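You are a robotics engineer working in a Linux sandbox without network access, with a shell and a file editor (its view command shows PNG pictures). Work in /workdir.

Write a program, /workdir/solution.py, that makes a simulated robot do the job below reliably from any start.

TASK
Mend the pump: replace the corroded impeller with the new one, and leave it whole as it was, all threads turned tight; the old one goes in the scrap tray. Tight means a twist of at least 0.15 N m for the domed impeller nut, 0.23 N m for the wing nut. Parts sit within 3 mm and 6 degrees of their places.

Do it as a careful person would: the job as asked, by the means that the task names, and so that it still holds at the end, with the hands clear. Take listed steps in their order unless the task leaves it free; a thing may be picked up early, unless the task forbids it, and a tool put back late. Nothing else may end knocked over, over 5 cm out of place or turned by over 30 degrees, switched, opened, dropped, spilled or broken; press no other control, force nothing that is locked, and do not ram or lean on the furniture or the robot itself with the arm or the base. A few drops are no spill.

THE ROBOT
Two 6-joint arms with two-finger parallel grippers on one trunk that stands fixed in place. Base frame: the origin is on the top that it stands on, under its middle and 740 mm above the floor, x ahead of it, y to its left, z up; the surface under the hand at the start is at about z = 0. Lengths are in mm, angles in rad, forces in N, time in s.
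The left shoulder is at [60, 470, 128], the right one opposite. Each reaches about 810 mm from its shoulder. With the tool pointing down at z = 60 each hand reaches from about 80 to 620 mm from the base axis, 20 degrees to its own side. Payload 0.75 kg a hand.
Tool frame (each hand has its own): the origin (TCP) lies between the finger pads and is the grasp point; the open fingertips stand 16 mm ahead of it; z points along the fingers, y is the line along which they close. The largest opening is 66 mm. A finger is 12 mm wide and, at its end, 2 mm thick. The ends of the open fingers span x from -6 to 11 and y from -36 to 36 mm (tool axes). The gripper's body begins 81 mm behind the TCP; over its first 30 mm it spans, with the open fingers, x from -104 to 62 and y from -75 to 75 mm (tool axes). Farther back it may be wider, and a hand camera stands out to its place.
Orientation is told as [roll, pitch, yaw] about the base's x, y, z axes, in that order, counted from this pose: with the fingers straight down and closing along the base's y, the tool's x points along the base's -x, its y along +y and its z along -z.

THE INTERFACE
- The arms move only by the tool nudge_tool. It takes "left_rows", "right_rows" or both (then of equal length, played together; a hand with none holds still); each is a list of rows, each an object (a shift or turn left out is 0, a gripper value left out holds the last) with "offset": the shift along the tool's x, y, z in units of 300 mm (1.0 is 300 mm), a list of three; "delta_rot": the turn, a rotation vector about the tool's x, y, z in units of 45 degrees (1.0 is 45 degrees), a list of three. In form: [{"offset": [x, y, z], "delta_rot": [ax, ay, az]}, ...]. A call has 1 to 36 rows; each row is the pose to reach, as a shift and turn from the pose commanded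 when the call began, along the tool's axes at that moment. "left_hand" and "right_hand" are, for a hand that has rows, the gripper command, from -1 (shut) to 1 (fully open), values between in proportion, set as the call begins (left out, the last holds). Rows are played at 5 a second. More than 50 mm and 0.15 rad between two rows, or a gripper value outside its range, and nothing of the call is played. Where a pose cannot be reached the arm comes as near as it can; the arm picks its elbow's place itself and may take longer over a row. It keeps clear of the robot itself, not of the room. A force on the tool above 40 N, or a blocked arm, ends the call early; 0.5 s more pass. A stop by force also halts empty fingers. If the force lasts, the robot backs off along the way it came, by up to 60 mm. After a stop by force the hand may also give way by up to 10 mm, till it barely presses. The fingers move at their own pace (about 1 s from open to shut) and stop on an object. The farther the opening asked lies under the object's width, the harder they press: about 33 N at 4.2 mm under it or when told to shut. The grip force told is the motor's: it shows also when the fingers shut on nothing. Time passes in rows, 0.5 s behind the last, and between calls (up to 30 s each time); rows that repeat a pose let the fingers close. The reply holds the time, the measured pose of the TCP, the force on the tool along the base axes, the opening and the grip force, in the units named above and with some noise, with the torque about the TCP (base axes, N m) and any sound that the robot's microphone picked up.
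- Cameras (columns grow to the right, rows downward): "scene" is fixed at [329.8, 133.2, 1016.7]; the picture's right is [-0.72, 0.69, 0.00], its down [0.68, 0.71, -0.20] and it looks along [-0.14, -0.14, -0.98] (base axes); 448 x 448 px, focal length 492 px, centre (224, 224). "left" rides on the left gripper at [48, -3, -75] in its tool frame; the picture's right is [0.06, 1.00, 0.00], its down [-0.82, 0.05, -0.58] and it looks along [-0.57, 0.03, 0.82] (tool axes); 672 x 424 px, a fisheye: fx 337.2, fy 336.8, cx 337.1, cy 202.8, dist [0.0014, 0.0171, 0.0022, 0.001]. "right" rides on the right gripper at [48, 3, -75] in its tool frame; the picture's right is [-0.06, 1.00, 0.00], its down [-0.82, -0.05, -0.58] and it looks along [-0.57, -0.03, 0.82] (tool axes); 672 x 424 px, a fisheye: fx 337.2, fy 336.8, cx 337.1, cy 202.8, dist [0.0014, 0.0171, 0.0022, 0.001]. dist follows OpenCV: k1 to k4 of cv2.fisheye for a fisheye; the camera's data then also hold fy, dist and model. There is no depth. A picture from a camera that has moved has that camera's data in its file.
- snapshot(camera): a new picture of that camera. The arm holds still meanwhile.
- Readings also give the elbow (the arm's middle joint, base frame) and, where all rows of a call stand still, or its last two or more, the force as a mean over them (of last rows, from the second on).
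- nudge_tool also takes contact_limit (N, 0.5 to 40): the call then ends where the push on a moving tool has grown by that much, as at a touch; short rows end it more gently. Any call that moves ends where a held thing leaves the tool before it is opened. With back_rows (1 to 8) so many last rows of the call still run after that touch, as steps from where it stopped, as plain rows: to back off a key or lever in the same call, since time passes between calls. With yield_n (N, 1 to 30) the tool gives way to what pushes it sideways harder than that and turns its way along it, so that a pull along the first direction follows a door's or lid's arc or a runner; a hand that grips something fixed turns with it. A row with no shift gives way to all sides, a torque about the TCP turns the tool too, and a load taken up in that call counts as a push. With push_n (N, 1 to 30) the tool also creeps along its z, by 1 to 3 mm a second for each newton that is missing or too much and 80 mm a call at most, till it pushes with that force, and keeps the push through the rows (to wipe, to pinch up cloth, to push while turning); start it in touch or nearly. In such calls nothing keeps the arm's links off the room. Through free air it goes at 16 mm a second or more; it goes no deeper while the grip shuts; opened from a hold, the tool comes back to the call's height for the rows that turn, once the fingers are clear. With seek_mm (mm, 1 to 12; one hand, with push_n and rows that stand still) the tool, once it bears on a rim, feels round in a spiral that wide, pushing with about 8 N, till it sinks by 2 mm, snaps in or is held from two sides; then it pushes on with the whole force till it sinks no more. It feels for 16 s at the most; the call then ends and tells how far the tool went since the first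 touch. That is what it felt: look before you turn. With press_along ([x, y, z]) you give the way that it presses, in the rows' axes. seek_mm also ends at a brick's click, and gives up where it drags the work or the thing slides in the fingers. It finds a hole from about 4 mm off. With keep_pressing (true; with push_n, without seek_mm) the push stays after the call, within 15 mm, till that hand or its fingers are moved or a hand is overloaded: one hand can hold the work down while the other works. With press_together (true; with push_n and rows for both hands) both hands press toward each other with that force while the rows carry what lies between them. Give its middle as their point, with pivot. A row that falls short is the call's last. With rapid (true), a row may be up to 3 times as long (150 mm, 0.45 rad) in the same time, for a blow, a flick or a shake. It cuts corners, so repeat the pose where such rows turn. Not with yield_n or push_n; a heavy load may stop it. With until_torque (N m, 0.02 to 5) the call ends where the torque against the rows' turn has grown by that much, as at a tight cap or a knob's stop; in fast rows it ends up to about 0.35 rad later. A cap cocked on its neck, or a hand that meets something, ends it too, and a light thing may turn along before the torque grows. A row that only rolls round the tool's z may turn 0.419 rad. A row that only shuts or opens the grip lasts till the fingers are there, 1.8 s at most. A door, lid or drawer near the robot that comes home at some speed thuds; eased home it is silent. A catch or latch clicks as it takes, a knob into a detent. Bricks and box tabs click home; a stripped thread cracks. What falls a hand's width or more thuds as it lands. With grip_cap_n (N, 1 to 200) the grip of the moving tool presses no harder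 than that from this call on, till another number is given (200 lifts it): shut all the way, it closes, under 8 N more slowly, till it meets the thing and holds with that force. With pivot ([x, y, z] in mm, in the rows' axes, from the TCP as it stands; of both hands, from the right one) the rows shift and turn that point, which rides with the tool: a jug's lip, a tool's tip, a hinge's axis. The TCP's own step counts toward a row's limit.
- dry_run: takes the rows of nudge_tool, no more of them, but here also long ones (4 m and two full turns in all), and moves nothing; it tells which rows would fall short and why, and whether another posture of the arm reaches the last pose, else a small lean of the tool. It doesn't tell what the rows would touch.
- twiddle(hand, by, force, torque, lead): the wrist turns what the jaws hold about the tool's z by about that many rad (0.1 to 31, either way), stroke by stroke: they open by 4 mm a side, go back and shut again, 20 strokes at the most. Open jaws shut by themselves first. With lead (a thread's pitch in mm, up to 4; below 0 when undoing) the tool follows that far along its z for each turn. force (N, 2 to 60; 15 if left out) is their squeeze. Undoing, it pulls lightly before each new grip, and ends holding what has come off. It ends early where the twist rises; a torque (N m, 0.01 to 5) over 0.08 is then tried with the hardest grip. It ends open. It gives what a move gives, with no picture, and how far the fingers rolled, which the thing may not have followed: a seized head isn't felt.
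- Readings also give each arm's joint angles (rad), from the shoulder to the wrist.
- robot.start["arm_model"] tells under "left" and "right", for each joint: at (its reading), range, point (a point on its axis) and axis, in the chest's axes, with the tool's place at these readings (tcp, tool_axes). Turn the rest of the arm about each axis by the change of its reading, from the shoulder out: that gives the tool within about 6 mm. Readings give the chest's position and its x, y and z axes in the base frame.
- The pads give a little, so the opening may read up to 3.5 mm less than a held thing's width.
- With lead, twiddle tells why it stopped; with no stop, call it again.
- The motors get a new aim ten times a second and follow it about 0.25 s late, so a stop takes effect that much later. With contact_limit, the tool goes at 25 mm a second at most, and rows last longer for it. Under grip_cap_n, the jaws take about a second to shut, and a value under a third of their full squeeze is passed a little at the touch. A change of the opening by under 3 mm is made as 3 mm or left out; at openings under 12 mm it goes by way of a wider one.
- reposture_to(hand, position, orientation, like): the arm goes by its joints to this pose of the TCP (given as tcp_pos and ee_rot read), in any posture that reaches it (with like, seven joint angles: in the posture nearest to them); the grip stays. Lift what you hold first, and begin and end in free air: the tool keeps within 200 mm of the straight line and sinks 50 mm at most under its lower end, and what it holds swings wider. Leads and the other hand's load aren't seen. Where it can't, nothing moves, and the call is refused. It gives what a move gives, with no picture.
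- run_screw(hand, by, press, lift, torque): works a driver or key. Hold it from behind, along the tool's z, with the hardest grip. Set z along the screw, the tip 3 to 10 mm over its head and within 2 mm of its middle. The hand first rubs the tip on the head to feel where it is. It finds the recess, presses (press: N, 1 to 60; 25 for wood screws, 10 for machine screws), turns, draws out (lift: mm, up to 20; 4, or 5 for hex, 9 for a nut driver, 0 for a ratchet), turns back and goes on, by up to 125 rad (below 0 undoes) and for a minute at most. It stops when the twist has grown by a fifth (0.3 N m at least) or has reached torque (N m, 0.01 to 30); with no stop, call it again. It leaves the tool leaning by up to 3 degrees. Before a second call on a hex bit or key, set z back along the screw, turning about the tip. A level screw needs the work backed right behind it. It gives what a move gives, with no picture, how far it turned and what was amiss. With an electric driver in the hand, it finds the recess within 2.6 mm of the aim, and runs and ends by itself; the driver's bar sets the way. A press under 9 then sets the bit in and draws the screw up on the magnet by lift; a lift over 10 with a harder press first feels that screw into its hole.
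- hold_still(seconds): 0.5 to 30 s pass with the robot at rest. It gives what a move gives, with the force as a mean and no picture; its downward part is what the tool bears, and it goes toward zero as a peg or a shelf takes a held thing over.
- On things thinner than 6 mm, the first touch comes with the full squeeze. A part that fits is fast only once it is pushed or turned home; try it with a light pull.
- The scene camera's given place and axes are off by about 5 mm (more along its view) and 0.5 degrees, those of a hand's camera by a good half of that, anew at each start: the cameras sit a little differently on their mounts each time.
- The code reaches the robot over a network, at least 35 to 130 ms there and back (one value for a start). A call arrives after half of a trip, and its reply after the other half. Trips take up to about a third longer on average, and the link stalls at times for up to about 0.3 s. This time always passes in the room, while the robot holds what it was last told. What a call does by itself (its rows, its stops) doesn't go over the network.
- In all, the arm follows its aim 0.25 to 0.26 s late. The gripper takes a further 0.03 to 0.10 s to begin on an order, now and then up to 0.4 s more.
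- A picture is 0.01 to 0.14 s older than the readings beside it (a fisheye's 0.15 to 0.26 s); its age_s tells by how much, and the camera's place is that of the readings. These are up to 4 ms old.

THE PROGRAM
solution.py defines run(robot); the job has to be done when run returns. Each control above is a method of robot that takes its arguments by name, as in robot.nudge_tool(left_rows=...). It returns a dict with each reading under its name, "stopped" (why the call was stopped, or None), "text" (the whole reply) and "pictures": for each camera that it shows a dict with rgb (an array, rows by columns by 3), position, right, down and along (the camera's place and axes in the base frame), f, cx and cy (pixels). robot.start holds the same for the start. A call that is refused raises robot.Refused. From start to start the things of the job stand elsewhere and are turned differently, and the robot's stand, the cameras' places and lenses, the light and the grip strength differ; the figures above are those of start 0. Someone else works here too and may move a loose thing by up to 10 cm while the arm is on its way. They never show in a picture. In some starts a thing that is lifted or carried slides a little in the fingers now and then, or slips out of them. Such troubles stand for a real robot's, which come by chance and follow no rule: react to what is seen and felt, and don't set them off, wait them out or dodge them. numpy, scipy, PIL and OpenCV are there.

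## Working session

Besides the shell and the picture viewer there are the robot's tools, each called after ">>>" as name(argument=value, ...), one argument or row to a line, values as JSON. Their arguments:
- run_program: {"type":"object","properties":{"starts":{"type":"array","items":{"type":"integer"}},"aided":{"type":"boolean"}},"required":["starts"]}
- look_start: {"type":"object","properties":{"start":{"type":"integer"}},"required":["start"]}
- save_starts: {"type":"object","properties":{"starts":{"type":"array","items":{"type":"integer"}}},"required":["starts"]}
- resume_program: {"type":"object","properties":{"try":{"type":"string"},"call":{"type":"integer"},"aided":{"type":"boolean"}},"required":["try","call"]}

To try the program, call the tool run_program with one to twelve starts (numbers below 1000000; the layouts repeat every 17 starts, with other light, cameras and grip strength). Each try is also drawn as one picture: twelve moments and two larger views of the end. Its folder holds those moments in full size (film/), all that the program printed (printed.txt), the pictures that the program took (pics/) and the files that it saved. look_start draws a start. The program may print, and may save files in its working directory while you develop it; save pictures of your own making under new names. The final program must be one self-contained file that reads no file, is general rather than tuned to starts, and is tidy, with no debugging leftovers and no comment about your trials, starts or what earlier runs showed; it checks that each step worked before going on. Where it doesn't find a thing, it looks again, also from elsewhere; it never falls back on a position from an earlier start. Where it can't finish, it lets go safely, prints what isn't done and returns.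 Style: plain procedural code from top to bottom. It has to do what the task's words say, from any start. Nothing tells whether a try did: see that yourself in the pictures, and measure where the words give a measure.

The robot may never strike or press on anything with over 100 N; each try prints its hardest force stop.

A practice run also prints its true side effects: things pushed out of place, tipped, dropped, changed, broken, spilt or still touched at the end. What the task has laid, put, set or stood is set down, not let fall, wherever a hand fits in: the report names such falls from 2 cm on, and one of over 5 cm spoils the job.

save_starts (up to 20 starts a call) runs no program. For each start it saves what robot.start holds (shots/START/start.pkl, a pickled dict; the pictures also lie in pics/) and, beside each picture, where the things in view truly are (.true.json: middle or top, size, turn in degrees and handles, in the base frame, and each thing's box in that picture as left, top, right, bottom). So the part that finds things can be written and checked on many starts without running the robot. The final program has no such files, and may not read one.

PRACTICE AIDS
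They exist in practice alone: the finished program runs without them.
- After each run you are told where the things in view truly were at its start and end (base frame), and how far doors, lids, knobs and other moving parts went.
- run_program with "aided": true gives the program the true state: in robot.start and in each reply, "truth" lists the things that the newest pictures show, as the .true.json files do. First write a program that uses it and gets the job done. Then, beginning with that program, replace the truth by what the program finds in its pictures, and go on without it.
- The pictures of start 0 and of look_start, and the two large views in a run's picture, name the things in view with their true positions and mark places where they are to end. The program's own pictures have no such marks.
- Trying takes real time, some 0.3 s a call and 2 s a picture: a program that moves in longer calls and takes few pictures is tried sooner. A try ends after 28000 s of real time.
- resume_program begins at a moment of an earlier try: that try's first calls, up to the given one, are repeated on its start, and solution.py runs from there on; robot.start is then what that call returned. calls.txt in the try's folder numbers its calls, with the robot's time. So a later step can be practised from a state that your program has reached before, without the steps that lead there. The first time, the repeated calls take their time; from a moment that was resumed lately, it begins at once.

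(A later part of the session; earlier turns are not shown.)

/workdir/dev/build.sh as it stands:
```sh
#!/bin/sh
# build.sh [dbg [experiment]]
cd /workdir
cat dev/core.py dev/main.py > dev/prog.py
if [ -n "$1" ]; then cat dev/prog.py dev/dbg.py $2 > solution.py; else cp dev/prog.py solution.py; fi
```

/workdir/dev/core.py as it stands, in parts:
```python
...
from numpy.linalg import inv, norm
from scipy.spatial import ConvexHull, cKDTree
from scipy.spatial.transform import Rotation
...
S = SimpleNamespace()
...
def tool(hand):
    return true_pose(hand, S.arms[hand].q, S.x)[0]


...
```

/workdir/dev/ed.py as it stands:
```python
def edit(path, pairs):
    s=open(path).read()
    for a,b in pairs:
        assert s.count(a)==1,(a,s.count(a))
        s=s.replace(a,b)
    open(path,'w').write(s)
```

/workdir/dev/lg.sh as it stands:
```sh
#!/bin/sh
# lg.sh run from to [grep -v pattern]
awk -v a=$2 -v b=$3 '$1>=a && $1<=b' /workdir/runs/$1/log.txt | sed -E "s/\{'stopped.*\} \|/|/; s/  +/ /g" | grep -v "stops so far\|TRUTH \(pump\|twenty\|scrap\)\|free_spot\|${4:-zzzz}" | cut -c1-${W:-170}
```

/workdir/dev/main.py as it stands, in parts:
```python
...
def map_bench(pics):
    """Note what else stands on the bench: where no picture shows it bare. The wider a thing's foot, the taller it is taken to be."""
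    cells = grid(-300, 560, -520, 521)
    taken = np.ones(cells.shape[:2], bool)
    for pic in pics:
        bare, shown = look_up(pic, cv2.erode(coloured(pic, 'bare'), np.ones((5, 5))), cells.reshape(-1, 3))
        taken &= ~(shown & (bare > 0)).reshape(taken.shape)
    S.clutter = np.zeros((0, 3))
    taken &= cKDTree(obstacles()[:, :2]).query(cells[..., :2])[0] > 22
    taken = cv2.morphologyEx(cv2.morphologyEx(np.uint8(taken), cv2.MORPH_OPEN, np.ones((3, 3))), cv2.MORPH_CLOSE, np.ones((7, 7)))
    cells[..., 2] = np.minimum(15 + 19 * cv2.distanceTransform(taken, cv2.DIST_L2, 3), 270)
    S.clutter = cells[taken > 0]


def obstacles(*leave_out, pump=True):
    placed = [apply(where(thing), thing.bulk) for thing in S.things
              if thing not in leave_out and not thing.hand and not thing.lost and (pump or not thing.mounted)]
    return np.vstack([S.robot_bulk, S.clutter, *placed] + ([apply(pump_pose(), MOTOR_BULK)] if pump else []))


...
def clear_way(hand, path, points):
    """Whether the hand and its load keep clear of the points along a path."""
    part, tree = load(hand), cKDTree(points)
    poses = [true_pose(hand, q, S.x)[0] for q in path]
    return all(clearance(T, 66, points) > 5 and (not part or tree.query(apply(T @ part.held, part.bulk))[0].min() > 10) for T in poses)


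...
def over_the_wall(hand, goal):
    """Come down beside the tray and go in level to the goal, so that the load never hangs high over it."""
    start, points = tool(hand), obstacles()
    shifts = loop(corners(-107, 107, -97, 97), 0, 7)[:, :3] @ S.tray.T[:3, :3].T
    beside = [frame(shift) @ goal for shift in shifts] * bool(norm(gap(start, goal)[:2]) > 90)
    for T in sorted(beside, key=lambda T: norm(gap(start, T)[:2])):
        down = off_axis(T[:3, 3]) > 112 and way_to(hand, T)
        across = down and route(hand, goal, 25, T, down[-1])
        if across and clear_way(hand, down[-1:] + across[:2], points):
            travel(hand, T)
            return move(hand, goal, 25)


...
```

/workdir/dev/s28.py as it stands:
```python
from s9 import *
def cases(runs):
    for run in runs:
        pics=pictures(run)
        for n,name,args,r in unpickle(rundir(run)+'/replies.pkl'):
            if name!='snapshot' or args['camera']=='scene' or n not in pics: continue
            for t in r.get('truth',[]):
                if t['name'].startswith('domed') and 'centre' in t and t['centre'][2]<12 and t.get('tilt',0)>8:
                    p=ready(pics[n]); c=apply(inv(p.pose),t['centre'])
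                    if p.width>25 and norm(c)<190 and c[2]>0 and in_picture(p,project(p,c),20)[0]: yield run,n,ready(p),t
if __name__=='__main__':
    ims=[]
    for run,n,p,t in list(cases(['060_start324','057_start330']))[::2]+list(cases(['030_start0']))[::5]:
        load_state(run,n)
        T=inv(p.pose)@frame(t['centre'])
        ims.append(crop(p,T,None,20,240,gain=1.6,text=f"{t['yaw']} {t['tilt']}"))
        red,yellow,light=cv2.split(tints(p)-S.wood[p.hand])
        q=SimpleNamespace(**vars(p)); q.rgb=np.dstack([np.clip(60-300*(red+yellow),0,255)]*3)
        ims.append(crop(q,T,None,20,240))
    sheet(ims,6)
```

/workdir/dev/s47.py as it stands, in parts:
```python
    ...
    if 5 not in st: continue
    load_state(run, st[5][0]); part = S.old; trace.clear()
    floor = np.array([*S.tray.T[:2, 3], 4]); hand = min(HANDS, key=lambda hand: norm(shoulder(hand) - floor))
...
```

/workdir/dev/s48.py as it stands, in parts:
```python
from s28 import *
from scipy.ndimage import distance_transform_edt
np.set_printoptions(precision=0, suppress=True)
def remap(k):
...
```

View /tmp/m.png

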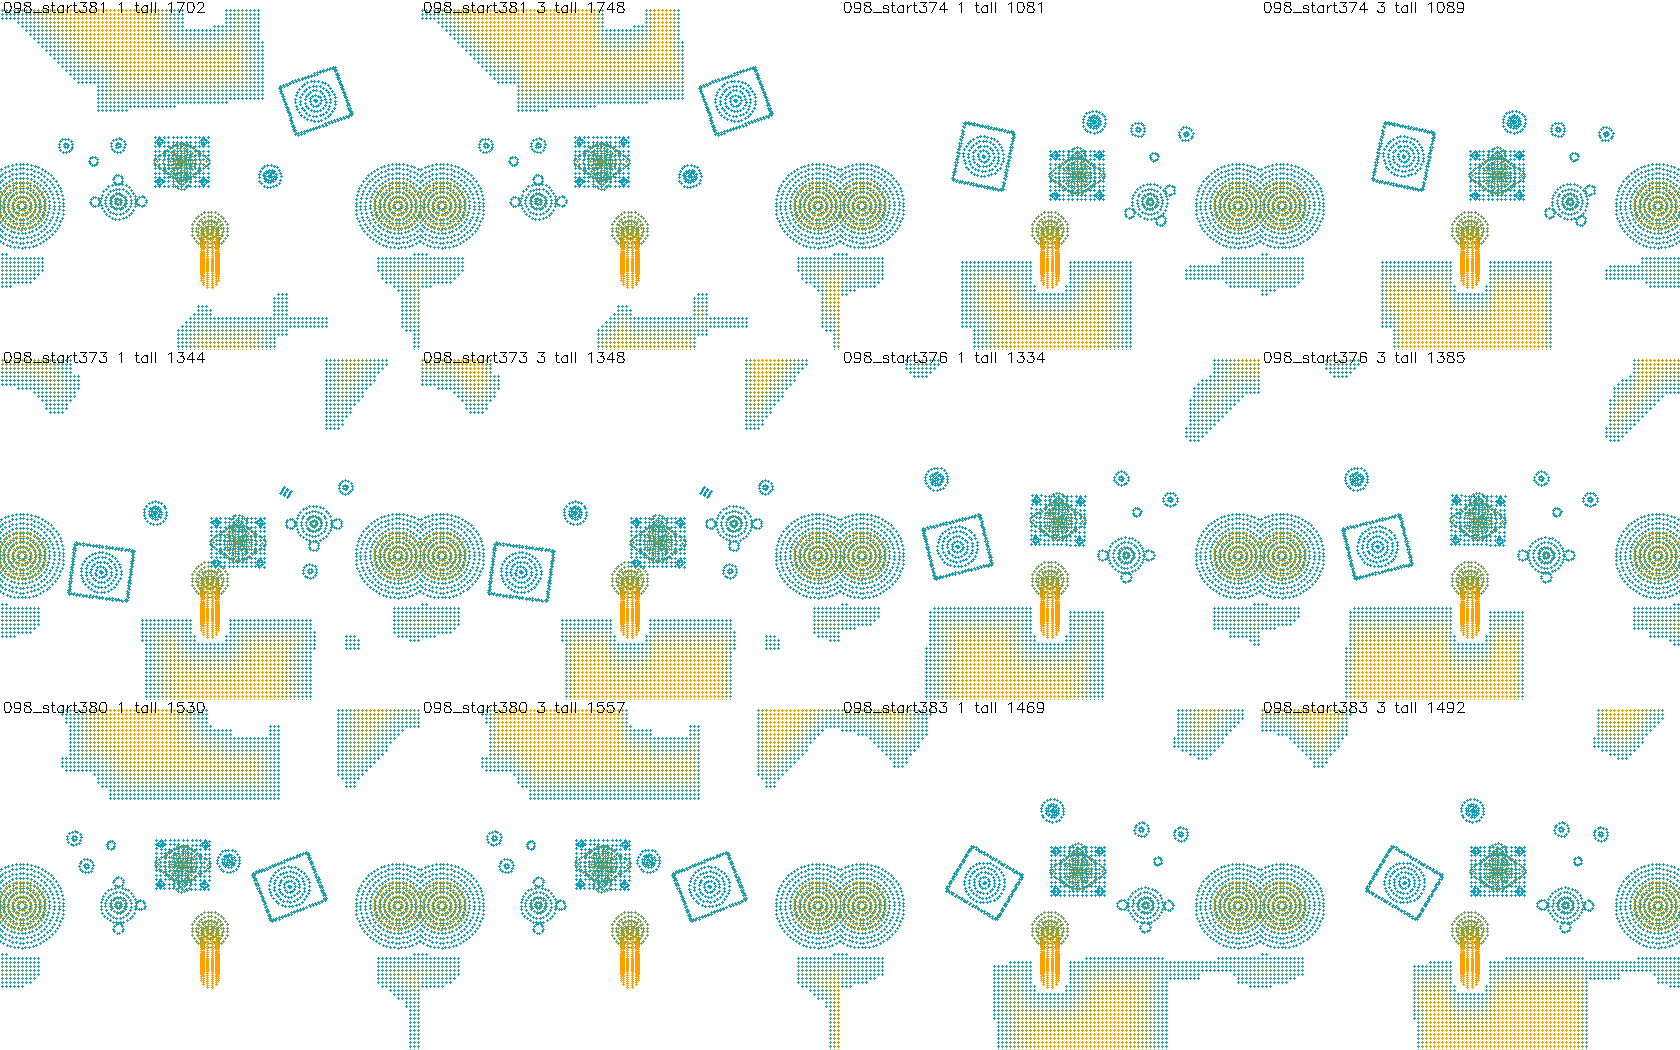

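```bash
cd /workdir/dev; python - <<'E'
from ed import edit
edit('core.py', [("from scipy.spatial import ConvexHull", "from scipy.ndimage import distance_transform_edt\nfrom scipy.spatial import ConvexHull")])
edit('main.py', [("15 + 19 * cv2.distanceTransform(taken, cv2.DIST_L2, 3), 270)", "15 + 19 * distance_transform_edt(taken, (1, 3)), 270)"),
 ("The wider a thing's foot, the taller it is taken to be.\"\"\"", "\n    The wider a thing's foot, the taller it is taken to be, with a sloping front and steep sides.\"\"\""),
 ("start, points = tool(hand), obstacles()\n    shifts", "start, points = tool(hand), obstacles(S.tray)\n    shifts"),
 ("clear_way(hand, down[-1:] + across[:2], points)", "clear_way(hand, down[-1:] + across, points)")])
E
sed -i 's/shows it bare\. $/shows it bare./' main.py; ./build.sh; sed -e "s#^runs = .*#from s48 import remap\nruns = sorted(glob.glob('/workdir/runs/098_*') + glob.glob('/workdir/runs/097_*') + glob.glob('/workdir/runs/067_*') + glob.glob('/workdir/runs/061_*'))#" -e "s#part = S.old; trace.clear()#part = S.old; trace.clear(); remap(3)#" s47.py > s49.py; python s49.py; n=$(grep -n '!!' ../runs/098_start380/log.txt | head -3); echo "$n" | cut -c1-200
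```

```text
061_start336 right 0.2s rows 42 nearest high point outside the tray by 32; length 1101
061_start337 right 0.1s rows 23 nearest high point outside the tray by 32; length 397
061_start338 right 0.2s rows 36 nearest high point outside the tray by 32; length 1074
061_start339 left 0.3s rows 45 nearest high point outside the tray by 32; length 1176
061_start340 left 0.2s rows 55 nearest high point outside the tray by 32; length 1051
061_start341 right 0.3s rows 61 nearest high point outside the tray by 32; length 1209
061_start342 left 0.3s rows 52 nearest high point outside the tray by 32; length 1144
061_start343 right 0.3s rows 43 nearest high point outside the tray by 32; length 1087
061_start344 right 0.3s rows 42 nearest high point outside the tray by 32; length 1103
061_start345 right 0.3s rows 41 nearest high point outside the tray by 32; length 1153
061_start346 right 0.2s rows 43 nearest high point outside the tray by 32; length 1076
061_start347 right 0.3s rows 53 nearest high point outside the tray by 32; length 1149
067_start348 right 0.1s rows 24 nearest high point outside the tray by 32; length 404
067_start349 left 0.2s rows 23 nearest high point outside the tray by 25; length 350
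067_start350 right 0.2s rows 29 nearest high point outside the tray by 32; length 423
067_start351 left 0.2s rows 24 nearest high point outside the tray by 17; length 398
067_start352 left 0.1s rows 21 nearest high point outside the tray by -1; length 348
067_start353 right 0.3s rows 27 nearest high point outside the tray by 32; length 500
067_start354 right 0.2s rows 24 nearest high point outside the tray by 32; length 400
067_start355 right 0.3s rows 22 nearest high point outside the tray by 32; length 364
067_start356 left 0.3s rows 34 nearest high point outside the tray by 32; length 420
067_start357 left 0.1s rows 22 nearest high point outside the tray by 32; length 336
067_start358 right 0.2s rows 34 nearest high point outside the tray by 32; length 423
067_start359 left 0.2s rows 23 nearest high point outside the tray by 32; length 356
097_start360 right 0.2s rows 29 nearest high point outside the tray by 32; length 380
097_start361 right 0.2s rows 28 nearest high point outside the tray by 32; length 403
097_start362 right 0.2s rows 29 nearest high point outside the tray by 32; length 398
097_start363 right 0.2s rows 29 nearest high point outside the tray by 32; length 372
097_start364 right 0.2s rows 33 nearest high point outside the tray by 32; length 428
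097_start365 right 0.2s rows 24 nearest high point outside the tray by 32; length 404
097_start366 left 0.2s rows 23 nearest high point outside the tray by 24; length 352
097_start367 right 0.2s rows 29 nearest high point outside the tray by 32; length 423
097_start368 left 0.2s rows 23 nearest high point outside the tray by 15; length 354
097_start369 left 0.1s rows 21 nearest high point outside the tray by -2; length 350
097_start370 right 0.2s rows 27 nearest high point outside the tray by 32; length 499
097_start371 right 0.1s rows 24 nearest high point outside the tray by 32; length 398
098_start372 right 0.2s rows 22 nearest high point outside the tray by 32; length 365
098_start373 left 0.2s rows 24 nearest high point outside the tray by 32; length 419
098_start374 left 0.2s rows 22 nearest high point outside the tray by 32; length 335
098_start375 right 0.2s rows 34 nearest high point outside the tray by 32; length 423
098_start376 left 0.1s rows 23 nearest high point outside the tray by 32; length 358
098_start377 right 0.2s rows 29 nearest high point outside the tray by 32; length 379
098_start378 right 0.2s rows 28 nearest high point outside the tray by 32; length 401
098_start379 right 0.2s rows 29 nearest high point outside the tray by 32; length 397
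098_start380 right 0.2s rows 24 nearest high point outside the tray by 32; length 374
098_start381 right 0.9s rows 34 nearest high point outside the tray by 32; length 454
098_start382 right 0.2s rows 24 nearest high point outside the tray by 32; length 403
098_start383 left 0.2s rows 23 nearest high point outside the tray by 26; length 350
590: 369  715.5        !! stopped in row 2 (left hand): the force on the tool passed its limit at 40 N (the readings are from after the stop); the commanded pose is now the measured one ['stopped in r
```

```bash
cd /workdir/dev; W=220 ./lg.sh 098_start380 355 400 "fit " | head -70
```

```text
 356 697.0 - trim left [212.3 248.7 19.9] yaw -60.4 lean 0.0 1.00 => None | miss [-0. -0.3 -0.2 0.4 0.2 -0.5]
 357 698.6 - shut_on left 18.60 2.50 => None l [211.9 248.9 20.4] yaw -60.1 lean 0.4 q6 0.00 F [-0.1, 0.0, 0.4] T [0.0, -0.05, 0.05] w 18.9 g 33.1
 359 698.6 TRUTH domed impeller nut (205.0, 252.0, 54.0, -111.0, 0)
 359 700.7 - target_now domed nut None => [165. 68.8 127. ] yaw -120.7 lean 0.0 
 359 700.7 - sweep domed nut => 3.67 
 359 700.7 > line_up domed nut <lambda> 142.00
 360 700.7 TRUTH domed impeller nut (159.0, 73.0, 164.0, -21.0, 0)
 360 707.1 - travel left [165.5 69.1 174.2] yaw 30.0 lean 0.0 => None | l [164.9 72.5 175.6] yaw 30.0 lean 0.5 q6 1.92 F [-1.1, -0.1, 0.5] T [-0.02, 0.02, 0.0] w 18.9 g 32.8
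 362 707.1 TRUTH domed impeller nut (159.0, 71.0, 153.0, -21.0, 1)
 362 708.7 - travel left [165.5 69. 165.4] yaw 30.0 lean 0.0 => None | l [164.6 69.8 164.8] yaw 30.2 lean 0.1 q6 1.92 F [0.3, -0.5, 0.8] T [0.0, -0.02, 0.04] w 18.9 g 33.6
 364 708.7 TRUTH domed impeller nut (160.0, 70.0, 149.0, -21.0, 1)
 365 710.3 TRUTH domed impeller nut (161.0, 70.0, 149.0, -21.0, 0)
 366 711.3 TRUTH domed impeller nut (161.0, 70.0, 149.0, -21.0, 1)
 366 712.3 - trim left [165.4 69. 162.5] yaw 30.0 lean 0.0 2.50 [ 0.6 0. 20.5] => None | miss [-0.5 0.1 2.5 -0.2 -0.3 -0.2]
 366 712.3 < line_up => None [ 0.1 0.5 12.5] yaw 60.6 lean 1.5
 367 712.3 TRUTH domed impeller nut (161.0, 68.0, 146.0, -21.0, 1)
 368 715.5 - press left 5 => None | l [166.3 67.3 157.2] yaw 30.3 lean 0.3 q6 1.92 F [-2.6, 3.8, 7.9] T [0.12, 0.05, 0.01] w 18.9 g 33.2
 369 715.5 TRUTH domed impeller nut (160.0, 70.0, 144.0, -21.0, 0)
 369 715.5 !! stopped in row 2 (left hand): the force on the tool passed its limit at 40 N (the readings are from after the stop); the commanded pose is now the measured one ['stopped in row 2 (left hand): the force on t
 369 716.4 PRINT Mishap: stopped in row 2 (left hand): the force on the tool passed its limit at 40 N (the readings are from after the stop); the commanded pose is now the measured one.
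 369 716.4 > back_off
 370 716.4 TRUTH domed impeller nut (160.0, 70.0, 167.0, -21.0, 1)
 370 718.5 - target_now domed nut None => [164.9 68.7 127. ] yaw -30.7 lean 0.0 
 370 718.5 - sweep domed nut => 3.40 
 370 718.5 > line_up domed nut <lambda> 142.00
 371 718.5 TRUTH domed impeller nut (161.0, 71.0, 161.0, -35.0, 0)
 371 721.3 - travel left [165.5 68.8 174.5] yaw 15.0 lean 0.0 => None | l [166.2 69.5 172.7] yaw 15.4 lean 0.4 q6 1.67 F [0.1, -0.3, -0.2] T [-0.08, 0.03, 0.05] w 18.9 g 32.8
 373 721.3 TRUTH domed impeller nut (159.0, 70.0, 155.0, -35.0, 0)
 373 722.9 - travel left [165.2 68.8 165.5] yaw 15.0 lean 0.0 => None | l [164.1 68.7 165.9] yaw 15.0 lean 0.2 q6 1.66 F [0.0, -1.1, 1.0] T [0.05, 0.0, 0.02] w 18.9 g 32.9
 375 722.9 TRUTH domed impeller nut (161.0, 69.0, 152.0, -36.0, 1)
 376 724.5 TRUTH domed impeller nut (159.0, 70.0, 151.0, -35.0, 0)
 377 725.5 TRUTH domed impeller nut (160.0, 69.0, 150.0, -36.0, 1)
 377 726.5 - trim left [165. 68.8 162.5] yaw 15.0 lean 0.0 2.50 [ 0.2 -0.1 20.5] => None | miss [0.3 0.6 0.9 0.3 0.1 0.2]
 377 726.5 < line_up => None [ 0.6 -0.3 14.1] yaw 45.1 lean 0.8
 378 726.5 TRUTH domed impeller nut (160.0, 70.0, 145.0, -35.0, 1)
 379 728.2 TRUTH domed impeller nut (160.0, 70.0, 144.0, -36.0, 0)
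 379 729.8 - press left 5 => None | l [165. 69.1 155.1] yaw 14.9 lean 0.3 q6 1.66 F [0.7, 2.8, 10.8] T [0.17, 0.13, 0.07] w 18.9 g 33.0
 380 729.8 TRUTH domed impeller nut (160.0, 70.0, 143.0, 144.0, 0)
 383 736.7 - comes_away left => False | l [164.8 68.9 154.2] yaw -164.8 lean 0.6 q6 -1.48 F [-0.2, -0.7, -2.1] T [0.16, 0.09, 0.0] w 18.9 g 33.2
 383 736.7 > run_down domed nut 3.40 0.40 0.12
 385 741.5 - shut_on left 18.60 => None l [164.6 68.9 154.5] yaw 14.6 lean 0.6 q6 1.65 F [1.0, -1.6, 1.0] T [0.16, 0.0, 0.04] w 18.9 g 32.7
 386 741.5 TRUTH domed impeller nut (160.0, 70.0, 143.0, -36.0, 0)
 386 743.9 - stroke domed nut 3.14 => 0.06 left 10.00pi l [165.2 69. 154.1] yaw -164.7 lean 0.6 q6 -1.48 F [0.8, -2.5, -0.9] T [0.09, 0.11, 0.06] w 18.9 g 32.8
 388 748.8 - shut_on left 18.60 => None l [165.1 69.1 154.2] yaw 13.8 lean 0.6 q6 1.64 F [1.5, -2.9, 0.2] T [0.0, 0.02, 0.02] w 18.9 g 33.0
 389 748.8 TRUTH domed impeller nut (160.0, 70.0, 142.0, 144.0, 0)
 389 751.2 - stroke domed nut 3.14 => 0.04 left 9.00pi l [164.9 69. 153.2] yaw -165.5 lean 0.6 q6 -1.49 F [1.8, -5.2, -0.6] T [0.04, 0.12, 0.04] w 18.9 g 33.1
 392 756.5 - trim left [164.8 68.7 152.4] yaw 15.0 lean 0.0 1.00 => None | miss [ 0. -0. -1. 0.6 0.3 1.3]
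 393 758.1 - shut_on left 18.60 => None l [164.9 68.9 153.3] yaw 13.7 lean 0.6 q6 1.64 F [0.5, -2.6, 0.0] T [0.09, -0.01, 0.01] w 18.9 g 33.0
 394 758.1 TRUTH domed impeller nut (160.0, 70.0, 141.0, -35.0, 0)
 394 760.6 - stroke domed nut 3.14 => 0.05 left 8.00pi l [165. 69. 152.8] yaw -165.1 lean 0.6 q6 -1.48 F [0.6, -2.9, -0.4] T [0.03, 0.14, 0.05] w 18.9 g 33.6
 396 765.4 - shut_on left 18.60 => None l [164.7 68.9 152.9] yaw 13.7 lean 0.6 q6 1.64 F [0.1, -2.8, -1.6] T [-0.04, 0.02, 0.02] w 18.9 g 32.6
 397 765.4 TRUTH domed impeller nut (160.0, 70.0, 141.0, 145.0, 0)
 397 767.8 - stroke domed nut 3.14 => 0.04 left 7.00pi l [165.2 69. 152.3] yaw -165.7 lean 0.6 q6 -1.49 F [1.0, -3.3, -0.7] T [0.09, 0.15, 0.04] w 18.9 g 32.9
 400 773.1 - trim left [164.8 68.7 151.2] yaw 15.0 lean 0.0 1.00 => None | miss [ 0.4 -0.4 -0.7 0.3 0.2 1. ]
```

```bash
cd /workdir/dev; ./build.sh dbg
```

```text
(no output)
```

>>> run_program(
  starts=[384,385,386,387,388,389,390,391,392,393,394,398],
  aided=true,
)

```text
start 384: the program ran to its end; ended at 1361 s after 726 calls; force stops 0; side effects: none; picture: runs/099_start384/film.png
truly, at the start (base frame, mm): new impeller middle [119.0, 232.0, 10.0], turned 122.0 degrees; blue pump casing middle [172.0, 70.0, 125.0], turned -90.0 degrees; domed impeller nut middle [160.0, 70.0, 136.0], turned -90.0 degrees; wing nut middle [160.0, 128.0, 138.0], turned -90.0 degrees; wing nut middle [160.0, 12.0, 138.0], turned -90.0 degrees; corroded impeller middle [160.0, 70.0, 117.0], turned -90.0 degrees; scrap top [84.0, -279.0, 4.0], turned -77.0 degrees; pump leaflet middle [460.0, 41.0, 133.0], turned -86.0 degrees; twenty tooth gear middle [400.0, 350.0, 10.0], turned -82.0 degrees
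truly, at the end (base frame, mm): blue pump casing middle [172.0, 69.0, 125.0], turned -90.0 degrees; domed impeller nut middle [160.0, 70.0, 136.0], turned 72.0 degrees; wing nut middle [160.0, 128.0, 138.0], turned 7.0 degrees; wing nut middle [160.0, 12.0, 138.0], turned 154.0 degrees; corroded impeller middle [83.0, -280.0, 14.0], turned -149.0 degrees; scrap top [84.0, -278.0, 4.0], turned -77.0 degrees; twenty tooth gear middle [400.0, 350.0, 10.0], turned -82.0 degrees; scrap tray middle [84.0, -278.0, 16.0], turned -77.0 degrees
[325] Mishap: the new impeller has slipped out of the fingers.
[372] Mishap: the domed nut has slipped out of the fingers.
[726] The pump is mended.
end t 1360.9 calls 726 cpu 93

start 385: the program ran to its end; ended at 1036 s after 563 calls; force stops 0; side effects: none; picture: runs/099_start385/film.png
truly, at the start (base frame, mm): new impeller middle [279.0, 10.0, 10.0], turned -32.0 degrees; blue pump casing middle [128.0, -20.0, 125.0], turned 90.0 degrees; domed impeller nut middle [140.0, -20.0, 136.0], turned 90.0 degrees; wing nut middle [140.0, -78.0, 138.0], turned 90.0 degrees; wing nut middle [140.0, 38.0, 138.0], turned 90.0 degrees; corroded impeller middle [140.0, -20.0, 117.0], turned 90.0 degrees; scrap top [170.0, 187.0, 4.0], turned 66.0 degrees; scrap tray middle [170.0, 187.0, 16.0], turned 66.0 degrees
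truly, at the end (base frame, mm): new impeller middle [140.0, -20.0, 117.0], turned 89.0 degrees; blue pump casing middle [57.0, -198.0, 29.0], turned 90.0 degrees; domed impeller nut middle [140.0, -20.0, 136.0], turned -129.0 degrees; wing nut middle [285.0, -105.0, 11.0], turned -91.0 degrees; wing nut middle [245.0, -178.0, 11.0], turned -120.0 degrees; corroded impeller middle [173.0, 184.0, 14.0], turned 89.0 degrees; scrap top [170.0, 187.0, 4.0], turned 66.0 degrees; scrap tray middle [170.0, 187.0, 16.0], turned 66.0 degrees
[328] Mishap: the new impeller has slipped out of the fingers.
[457] Mishap: the casing has slipped out of the fingers.
[478] Mishap: the pump cannot be made out.
[485] Mishap: the pump cannot be made out.
[492] Mishap: the pump cannot be made out.
[499] Mishap: the pump cannot be made out.
[506] Mishap: the pump cannot be made out.
[513] Mishap: the pump cannot be made out.
[520] Mishap: the pump cannot be made out.
[527] Mishap: the pump cannot be made out.
[534] Mishap: the pump cannot be made out.
[541] Mishap: the pump cannot be made out.
[548] Mishap: the pump cannot be made out.
[548] Stopped: it went wrong too often. Not done: put the casing back; screw a wing nut on; screw a wing nut on.
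end t 1036.4 calls 563 cpu 87

start 386: the program ran to its end; ended at 1316 s after 703 calls; force stops 0; side effects: none; picture: runs/099_start386/film.png
truly, at the start (base frame, mm): new impeller middle [282.0, 258.0, 10.0], turned 14.0 degrees; blue pump casing middle [128.0, -20.0, 125.0], turned 90.0 degrees; domed impeller nut middle [140.0, -20.0, 136.0], turned 90.0 degrees; wing nut middle [140.0, -78.0, 138.0], turned 90.0 degrees; wing nut middle [140.0, 38.0, 138.0], turned 90.0 degrees; corroded impeller middle [140.0, -20.0, 117.0], turned 90.0 degrees; scrap top [115.0, 173.0, 4.0], turned 130.0 degrees; scrap tray middle [115.0, 173.0, 16.0], turned 130.0 degrees
truly, at the end (base frame, mm): new impeller middle [140.0, -20.0, 117.0], turned 89.0 degrees; blue pump casing middle [128.0, -19.0, 125.0], turned 90.0 degrees; domed impeller nut middle [140.0, -20.0, 136.0], turned 98.0 degrees; wing nut middle [140.0, -78.0, 138.0], turned -49.0 degrees; wing nut middle [140.0, 38.0, 138.0], turned -59.0 degrees; corroded impeller middle [116.0, 163.0, 14.0], turned 89.0 degrees; scrap top [115.0, 173.0, 4.0], turned 130.0 degrees; scrap tray middle [115.0, 173.0, 16.0], turned 130.0 degrees
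[345] Mishap: the new impeller has slipped out of the fingers.
[703] The pump is mended.
end t 1316.2 calls 703 cpu 82

start 387: the program ran to its end; ended at 1381 s after 751 calls; force stops 0; side effects: none; picture: runs/099_start387/film.png
truly, at the start (base frame, mm): new impeller middle [174.0, 224.0, 10.0], turned 54.0 degrees; blue pump casing middle [172.0, 70.0, 125.0], turned -90.0 degrees; domed impeller nut middle [160.0, 70.0, 136.0], turned -90.0 degrees; wing nut middle [160.0, 128.0, 138.0], turned -90.0 degrees; wing nut middle [160.0, 12.0, 138.0], turned -90.0 degrees; corroded impeller middle [160.0, 70.0, 117.0], turned -90.0 degrees; scrap top [167.0, -306.0, 4.0], turned -62.0 degrees; pump leaflet middle [430.0, 74.0, 133.0], turned -106.0 degrees; scrap tray middle [167.0, -306.0, 16.0], turned -62.0 degrees; twenty tooth gear middle [400.0, 350.0, 10.0], turned -82.0 degrees
truly, at the end (base frame, mm): blue pump casing middle [171.0, 71.0, 125.0], turned -90.0 degrees; domed impeller nut middle [160.0, 70.0, 136.0], turned -35.0 degrees; wing nut middle [160.0, 128.0, 138.0], turned 153.0 degrees; wing nut middle [160.0, 12.0, 138.0], turned 6.0 degrees; corroded impeller middle [170.0, -309.0, 14.0], turned -154.0 degrees; scrap top [167.0, -306.0, 4.0], turned -62.0 degrees; twenty tooth gear middle [400.0, 350.0, 10.0], turned -82.0 degrees; scrap tray middle [167.0, -306.0, 16.0], turned -62.0 degrees; pump leaflet middle [430.0, 74.0, 133.0], turned -106.0 degrees
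[301] Mishap: the corroded impeller has slipped out of the fingers.
[610] Mishap: the wing nut has slipped out of the fingers.
[626] Mishap: the wing nut has slipped out of the fingers.
[751] The pump is mended.
end t 1381.2 calls 751 cpu 110

start 388: the program ran to its end; ended at 1221 s after 675 calls; force stops 0; side effects: none; picture: runs/099_start388/film.png
truly, at the start (base frame, mm): new impeller middle [77.0, -154.0, 10.0], turned -30.0 degrees; blue pump casing middle [172.0, -30.0, 125.0], turned -90.0 degrees; domed impeller nut middle [160.0, -30.0, 136.0], turned -90.0 degrees; wing nut middle [160.0, 28.0, 138.0], turned -90.0 degrees; wing nut middle [160.0, -88.0, 138.0], turned -90.0 degrees; scrap top [138.0, -304.0, 4.0], turned -110.0 degrees; scrap tray middle [138.0, -304.0, 16.0], turned -110.0 degrees; twenty tooth gear middle [400.0, 250.0, 10.0], turned -82.0 degrees
truly, at the end (base frame, mm): new impeller middle [160.0, -30.0, 117.0], turned -92.0 degrees; blue pump casing middle [172.0, -29.0, 125.0], turned -90.0 degrees; domed impeller nut middle [160.0, -30.0, 136.0], turned -26.0 degrees; wing nut middle [160.0, 28.0, 138.0], turned -2.0 degrees; wing nut middle [160.0, -88.0, 138.0], turned 112.0 degrees; corroded impeller middle [138.0, -309.0, 14.0], turned -62.0 degrees; scrap top [138.0, -304.0, 4.0], turned -110.0 degrees; twenty tooth gear middle [400.0, 250.0, 10.0], turned -82.0 degrees; scrap tray middle [138.0, -304.0, 16.0], turned -110.0 degrees; pump leaflet middle [476.0, -115.0, 133.0], turned -79.0 degrees
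[675] The pump is mended.
end t 1221.4 calls 675 cpu 77

start 389: the program ran to its end; ended at 1315 s after 702 calls; force stops 0; side effects: none; picture: runs/099_start389/film.png
truly, at the start (base frame, mm): new impeller middle [197.0, -77.0, 10.0], turned 7.0 degrees; blue pump casing middle [172.0, 70.0, 125.0], turned -90.0 degrees; domed impeller nut middle [160.0, 70.0, 136.0], turned -90.0 degrees; wing nut middle [160.0, 128.0, 138.0], turned -90.0 degrees; wing nut middle [160.0, 12.0, 138.0], turned -90.0 degrees; scrap top [50.0, -182.0, 4.0], turned -29.0 degrees; pump leaflet middle [410.0, -13.0, 133.0], turned -80.0 degrees; twenty tooth gear middle [400.0, 350.0, 10.0], turned -82.0 degrees; scrap tray middle [50.0, -182.0, 16.0], turned -29.0 degrees
truly, at the end (base frame, mm): blue pump casing middle [171.0, 70.0, 125.0], turned -90.0 degrees; domed impeller nut middle [160.0, 70.0, 136.0], turned -78.0 degrees; wing nut middle [160.0, 128.0, 138.0], turned -160.0 degrees; wing nut middle [160.0, 12.0, 138.0], turned -140.0 degrees; corroded impeller middle [53.0, -183.0, 14.0], turned -121.0 degrees; scrap top [50.0, -182.0, 4.0], turned -29.0 degrees; twenty tooth gear middle [400.0, 350.0, 10.0], turned -82.0 degrees
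[211] Mishap: its place on the bench is taken.
[340] Mishap: the new impeller lies otherwise than it seemed.
[702] The pump is mended.
end t 1314.8 calls 702 cpu 76

start 390: the program ran to its end; ended at 1202 s after 631 calls; force stops 0; side effects: none; picture: runs/099_start390/film.png
truly, at the start (base frame, mm): new impeller middle [162.0, 134.0, 10.0], turned 163.0 degrees; blue pump casing middle [78.0, -70.0, 125.0], turned 90.0 degrees; domed impeller nut middle [90.0, -70.0, 136.0], turned 90.0 degrees; wing nut middle [90.0, -128.0, 138.0], turned 90.0 degrees; wing nut middle [90.0, -12.0, 138.0], turned 90.0 degrees; scrap top [11.0, 268.0, 4.0], turned 83.0 degrees; scrap tray middle [11.0, 268.0, 16.0], turned 83.0 degrees
truly, at the end (base frame, mm): new impeller middle [90.0, -70.0, 117.0], turned 87.0 degrees; blue pump casing middle [78.0, -70.0, 125.0], turned 90.0 degrees; domed impeller nut middle [90.0, -70.0, 136.0], turned 91.0 degrees; wing nut middle [90.0, -128.0, 138.0], turned -61.0 degrees; wing nut middle [90.0, -12.0, 138.0], turned 109.0 degrees; corroded impeller middle [8.0, 269.0, 14.0], turned 32.0 degrees; scrap top [11.0, 268.0, 4.0], turned 83.0 degrees; scrap tray middle [11.0, 268.0, 16.0], turned 83.0 degrees
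[445] Mishap: the wing nut is not where it was.
[631] The pump is mended.
end t 1202.2 calls 631 cpu 82

start 391: the program ran to its end; ended at 1220 s after 663 calls; force stops 0; side effects: none; picture: runs/099_start391/film.png
truly, at the start (base frame, mm): new impeller middle [273.0, -111.0, 10.0], turned -17.0 degrees; blue pump casing middle [128.0, -70.0, 125.0], turned 90.0 degrees; domed impeller nut middle [140.0, -70.0, 136.0], turned 90.0 degrees; wing nut middle [140.0, -128.0, 138.0], turned 90.0 degrees; wing nut middle [140.0, -12.0, 138.0], turned 90.0 degrees; scrap top [191.0, 166.0, 4.0], turned 168.0 degrees; scrap tray middle [191.0, 166.0, 16.0], turned 168.0 degrees
truly, at the end (base frame, mm): shaft seal middle [140.0, -70.0, 103.0], turned 89.0 degrees; blue pump casing middle [129.0, -69.0, 125.0], turned 90.0 degrees; domed impeller nut middle [140.0, -70.0, 136.0], turned -128.0 degrees; wing nut middle [140.0, -128.0, 138.0], turned -81.0 degrees; wing nut middle [140.0, -12.0, 138.0], turned -70.0 degrees; corroded impeller middle [200.0, 160.0, 14.0], turned 61.0 degrees; scrap top [191.0, 166.0, 4.0], turned 168.0 degrees; scrap tray middle [191.0, 166.0, 16.0], turned 168.0 degrees
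[663] The pump is mended.
end t 1220.2 calls 663 cpu 71

start 392: the program ran to its end; ended at 1311 s after 714 calls; force stops 0; side effects: none; picture: runs/099_start392/film.png
truly, at the start (base frame, mm): new impeller middle [209.0, -68.0, 10.0], turned 82.0 degrees; blue pump casing middle [172.0, 70.0, 125.0], turned -90.0 degrees; domed impeller nut middle [160.0, 70.0, 136.0], turned -90.0 degrees; wing nut middle [160.0, 128.0, 138.0], turned -90.0 degrees; wing nut middle [160.0, 12.0, 138.0], turned -90.0 degrees; corroded impeller middle [160.0, 70.0, 117.0], turned -90.0 degrees; scrap top [262.0, -269.0, 4.0], turned -115.0 degrees; pump leaflet middle [464.0, 76.0, 133.0], turned -100.0 degrees; scrap tray middle [262.0, -269.0, 16.0], turned -115.0 degrees; twenty tooth gear middle [400.0, 350.0, 10.0], turned -82.0 degrees
truly, at the end (base frame, mm): blue pump casing middle [172.0, 69.0, 125.0], turned -90.0 degrees; domed impeller nut middle [160.0, 70.0, 136.0], turned 23.0 degrees; wing nut middle [160.0, 128.0, 138.0], turned -143.0 degrees; wing nut middle [160.0, 12.0, 138.0], turned 15.0 degrees; corroded impeller middle [265.0, -271.0, 14.0], turned 179.0 degrees; scrap top [262.0, -269.0, 4.0], turned -115.0 degrees; twenty tooth gear middle [400.0, 350.0, 10.0], turned -82.0 degrees; scrap tray middle [262.0, -269.0, 16.0], turned -115.0 degrees; pump leaflet middle [464.0, 76.0, 133.0], turned -100.0 degrees
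[340] Mishap: the new impeller has slipped out of the fingers.
[486] Mishap: the casing has slipped out of the fingers.
[714] The pump is mended.
end t 1310.5 calls 714 cpu 83

start 393: the program ran to its end; ended at 1220 s after 683 calls; force stops 0; side effects: none; picture: runs/099_start393/film.png
truly, at the start (base frame, mm): new impeller middle [239.0, 283.0, 10.0], turned 107.0 degrees; blue pump casing middle [128.0, -20.0, 125.0], turned 90.0 degrees; domed impeller nut middle [140.0, -20.0, 136.0], turned 90.0 degrees; wing nut middle [140.0, -78.0, 138.0], turned 90.0 degrees; wing nut middle [140.0, 38.0, 138.0], turned 90.0 degrees; corroded impeller middle [140.0, -20.0, 117.0], turned 90.0 degrees; scrap top [67.0, 224.0, 4.0], turned 106.0 degrees; scrap tray middle [67.0, 224.0, 16.0], turned 106.0 degrees
truly, at the end (base frame, mm): new impeller middle [140.0, -20.0, 117.0], turned 89.0 degrees; blue pump casing middle [129.0, -20.0, 125.0], turned 90.0 degrees; domed impeller nut middle [140.0, -20.0, 136.0], turned 179.0 degrees; wing nut middle [140.0, -78.0, 138.0], turned -67.0 degrees; wing nut middle [140.0, 38.0, 138.0], turned -57.0 degrees; corroded impeller middle [74.0, 228.0, 14.0], turned 62.0 degrees; scrap top [67.0, 223.0, 4.0], turned 106.0 degrees; scrap tray middle [67.0, 223.0, 16.0], turned 106.0 degrees
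[683] The pump is mended.
end t 1219.5 calls 683 cpu 77

start 394: the program ran to its end; ended at 1224 s after 687 calls; force stops 0; side effects: none; picture: runs/099_start394/film.png
truly, at the start (base frame, mm): new impeller middle [39.0, -188.0, 10.0], turned 55.0 degrees; blue pump casing middle [171.0, 70.0, 125.0], turned -90.0 degrees; domed impeller nut middle [160.0, 70.0, 136.0], turned -90.0 degrees; wing nut middle [160.0, 128.0, 138.0], turned -90.0 degrees; wing nut middle [160.0, 12.0, 138.0], turned -90.0 degrees; scrap top [220.0, -208.0, 4.0], turned -98.0 degrees; pump leaflet middle [447.0, -51.0, 133.0], turned -79.0 degrees; scrap tray middle [220.0, -208.0, 16.0], turned -98.0 degrees; twenty tooth gear middle [400.0, 350.0, 10.0], turned -82.0 degrees
truly, at the end (base frame, mm): blue pump casing middle [171.0, 70.0, 125.0], turned -90.0 degrees; domed impeller nut middle [160.0, 70.0, 136.0], turned -52.0 degrees; wing nut middle [160.0, 128.0, 138.0], turned -137.0 degrees; wing nut middle [160.0, 12.0, 138.0], turned -157.0 degrees; corroded impeller middle [214.0, -205.0, 14.0], turned -153.0 degrees; scrap top [220.0, -208.0, 4.0], turned -98.0 degrees; twenty tooth gear middle [400.0, 350.0, 10.0], turned -82.0 degrees; scrap tray middle [220.0, -208.0, 16.0], turned -98.0 degrees; pump leaflet middle [447.0, -51.0, 133.0], turned -79.0 degrees
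[687] The pump is mended.
end t 1223.5 calls 687 cpu 78

start 398: the program ran to its end; ended at 1194 s after 637 calls; force stops 0; side effects: none; picture: runs/099_start398/film.png
truly, at the start (base frame, mm): new impeller middle [123.0, -147.0, 10.0], turned 71.0 degrees; blue pump casing middle [172.0, 70.0, 125.0], turned -90.0 degrees; domed impeller nut middle [160.0, 70.0, 136.0], turned -90.0 degrees; wing nut middle [160.0, 128.0, 138.0], turned -90.0 degrees; wing nut middle [160.0, 12.0, 138.0], turned -90.0 degrees; corroded impeller middle [160.0, 70.0, 117.0], turned -90.0 degrees; scrap top [308.0, -256.0, 4.0], turned -70.0 degrees; pump leaflet middle [394.0, 83.0, 133.0], turned -84.0 degrees; scrap tray middle [308.0, -256.0, 16.0], turned -70.0 degrees
truly, at the end (base frame, mm): blue pump casing middle [172.0, 70.0, 125.0], turned -90.0 degrees; domed impeller nut middle [160.0, 70.0, 136.0], turned -46.0 degrees; wing nut middle [160.0, 128.0, 138.0], turned 51.0 degrees; wing nut middle [160.0, 12.0, 138.0], turned 4.0 degrees; corroded impeller middle [315.0, -254.0, 14.0], turned -88.0 degrees; scrap top [308.0, -256.0, 4.0], turned -70.0 degrees; scrap tray middle [308.0, -256.0, 16.0], turned -70.0 degrees; pump leaflet middle [394.0, 83.0, 133.0], turned -84.0 degrees
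[637] The pump is mended.
end t 1194.2 calls 637 cpu 82
```

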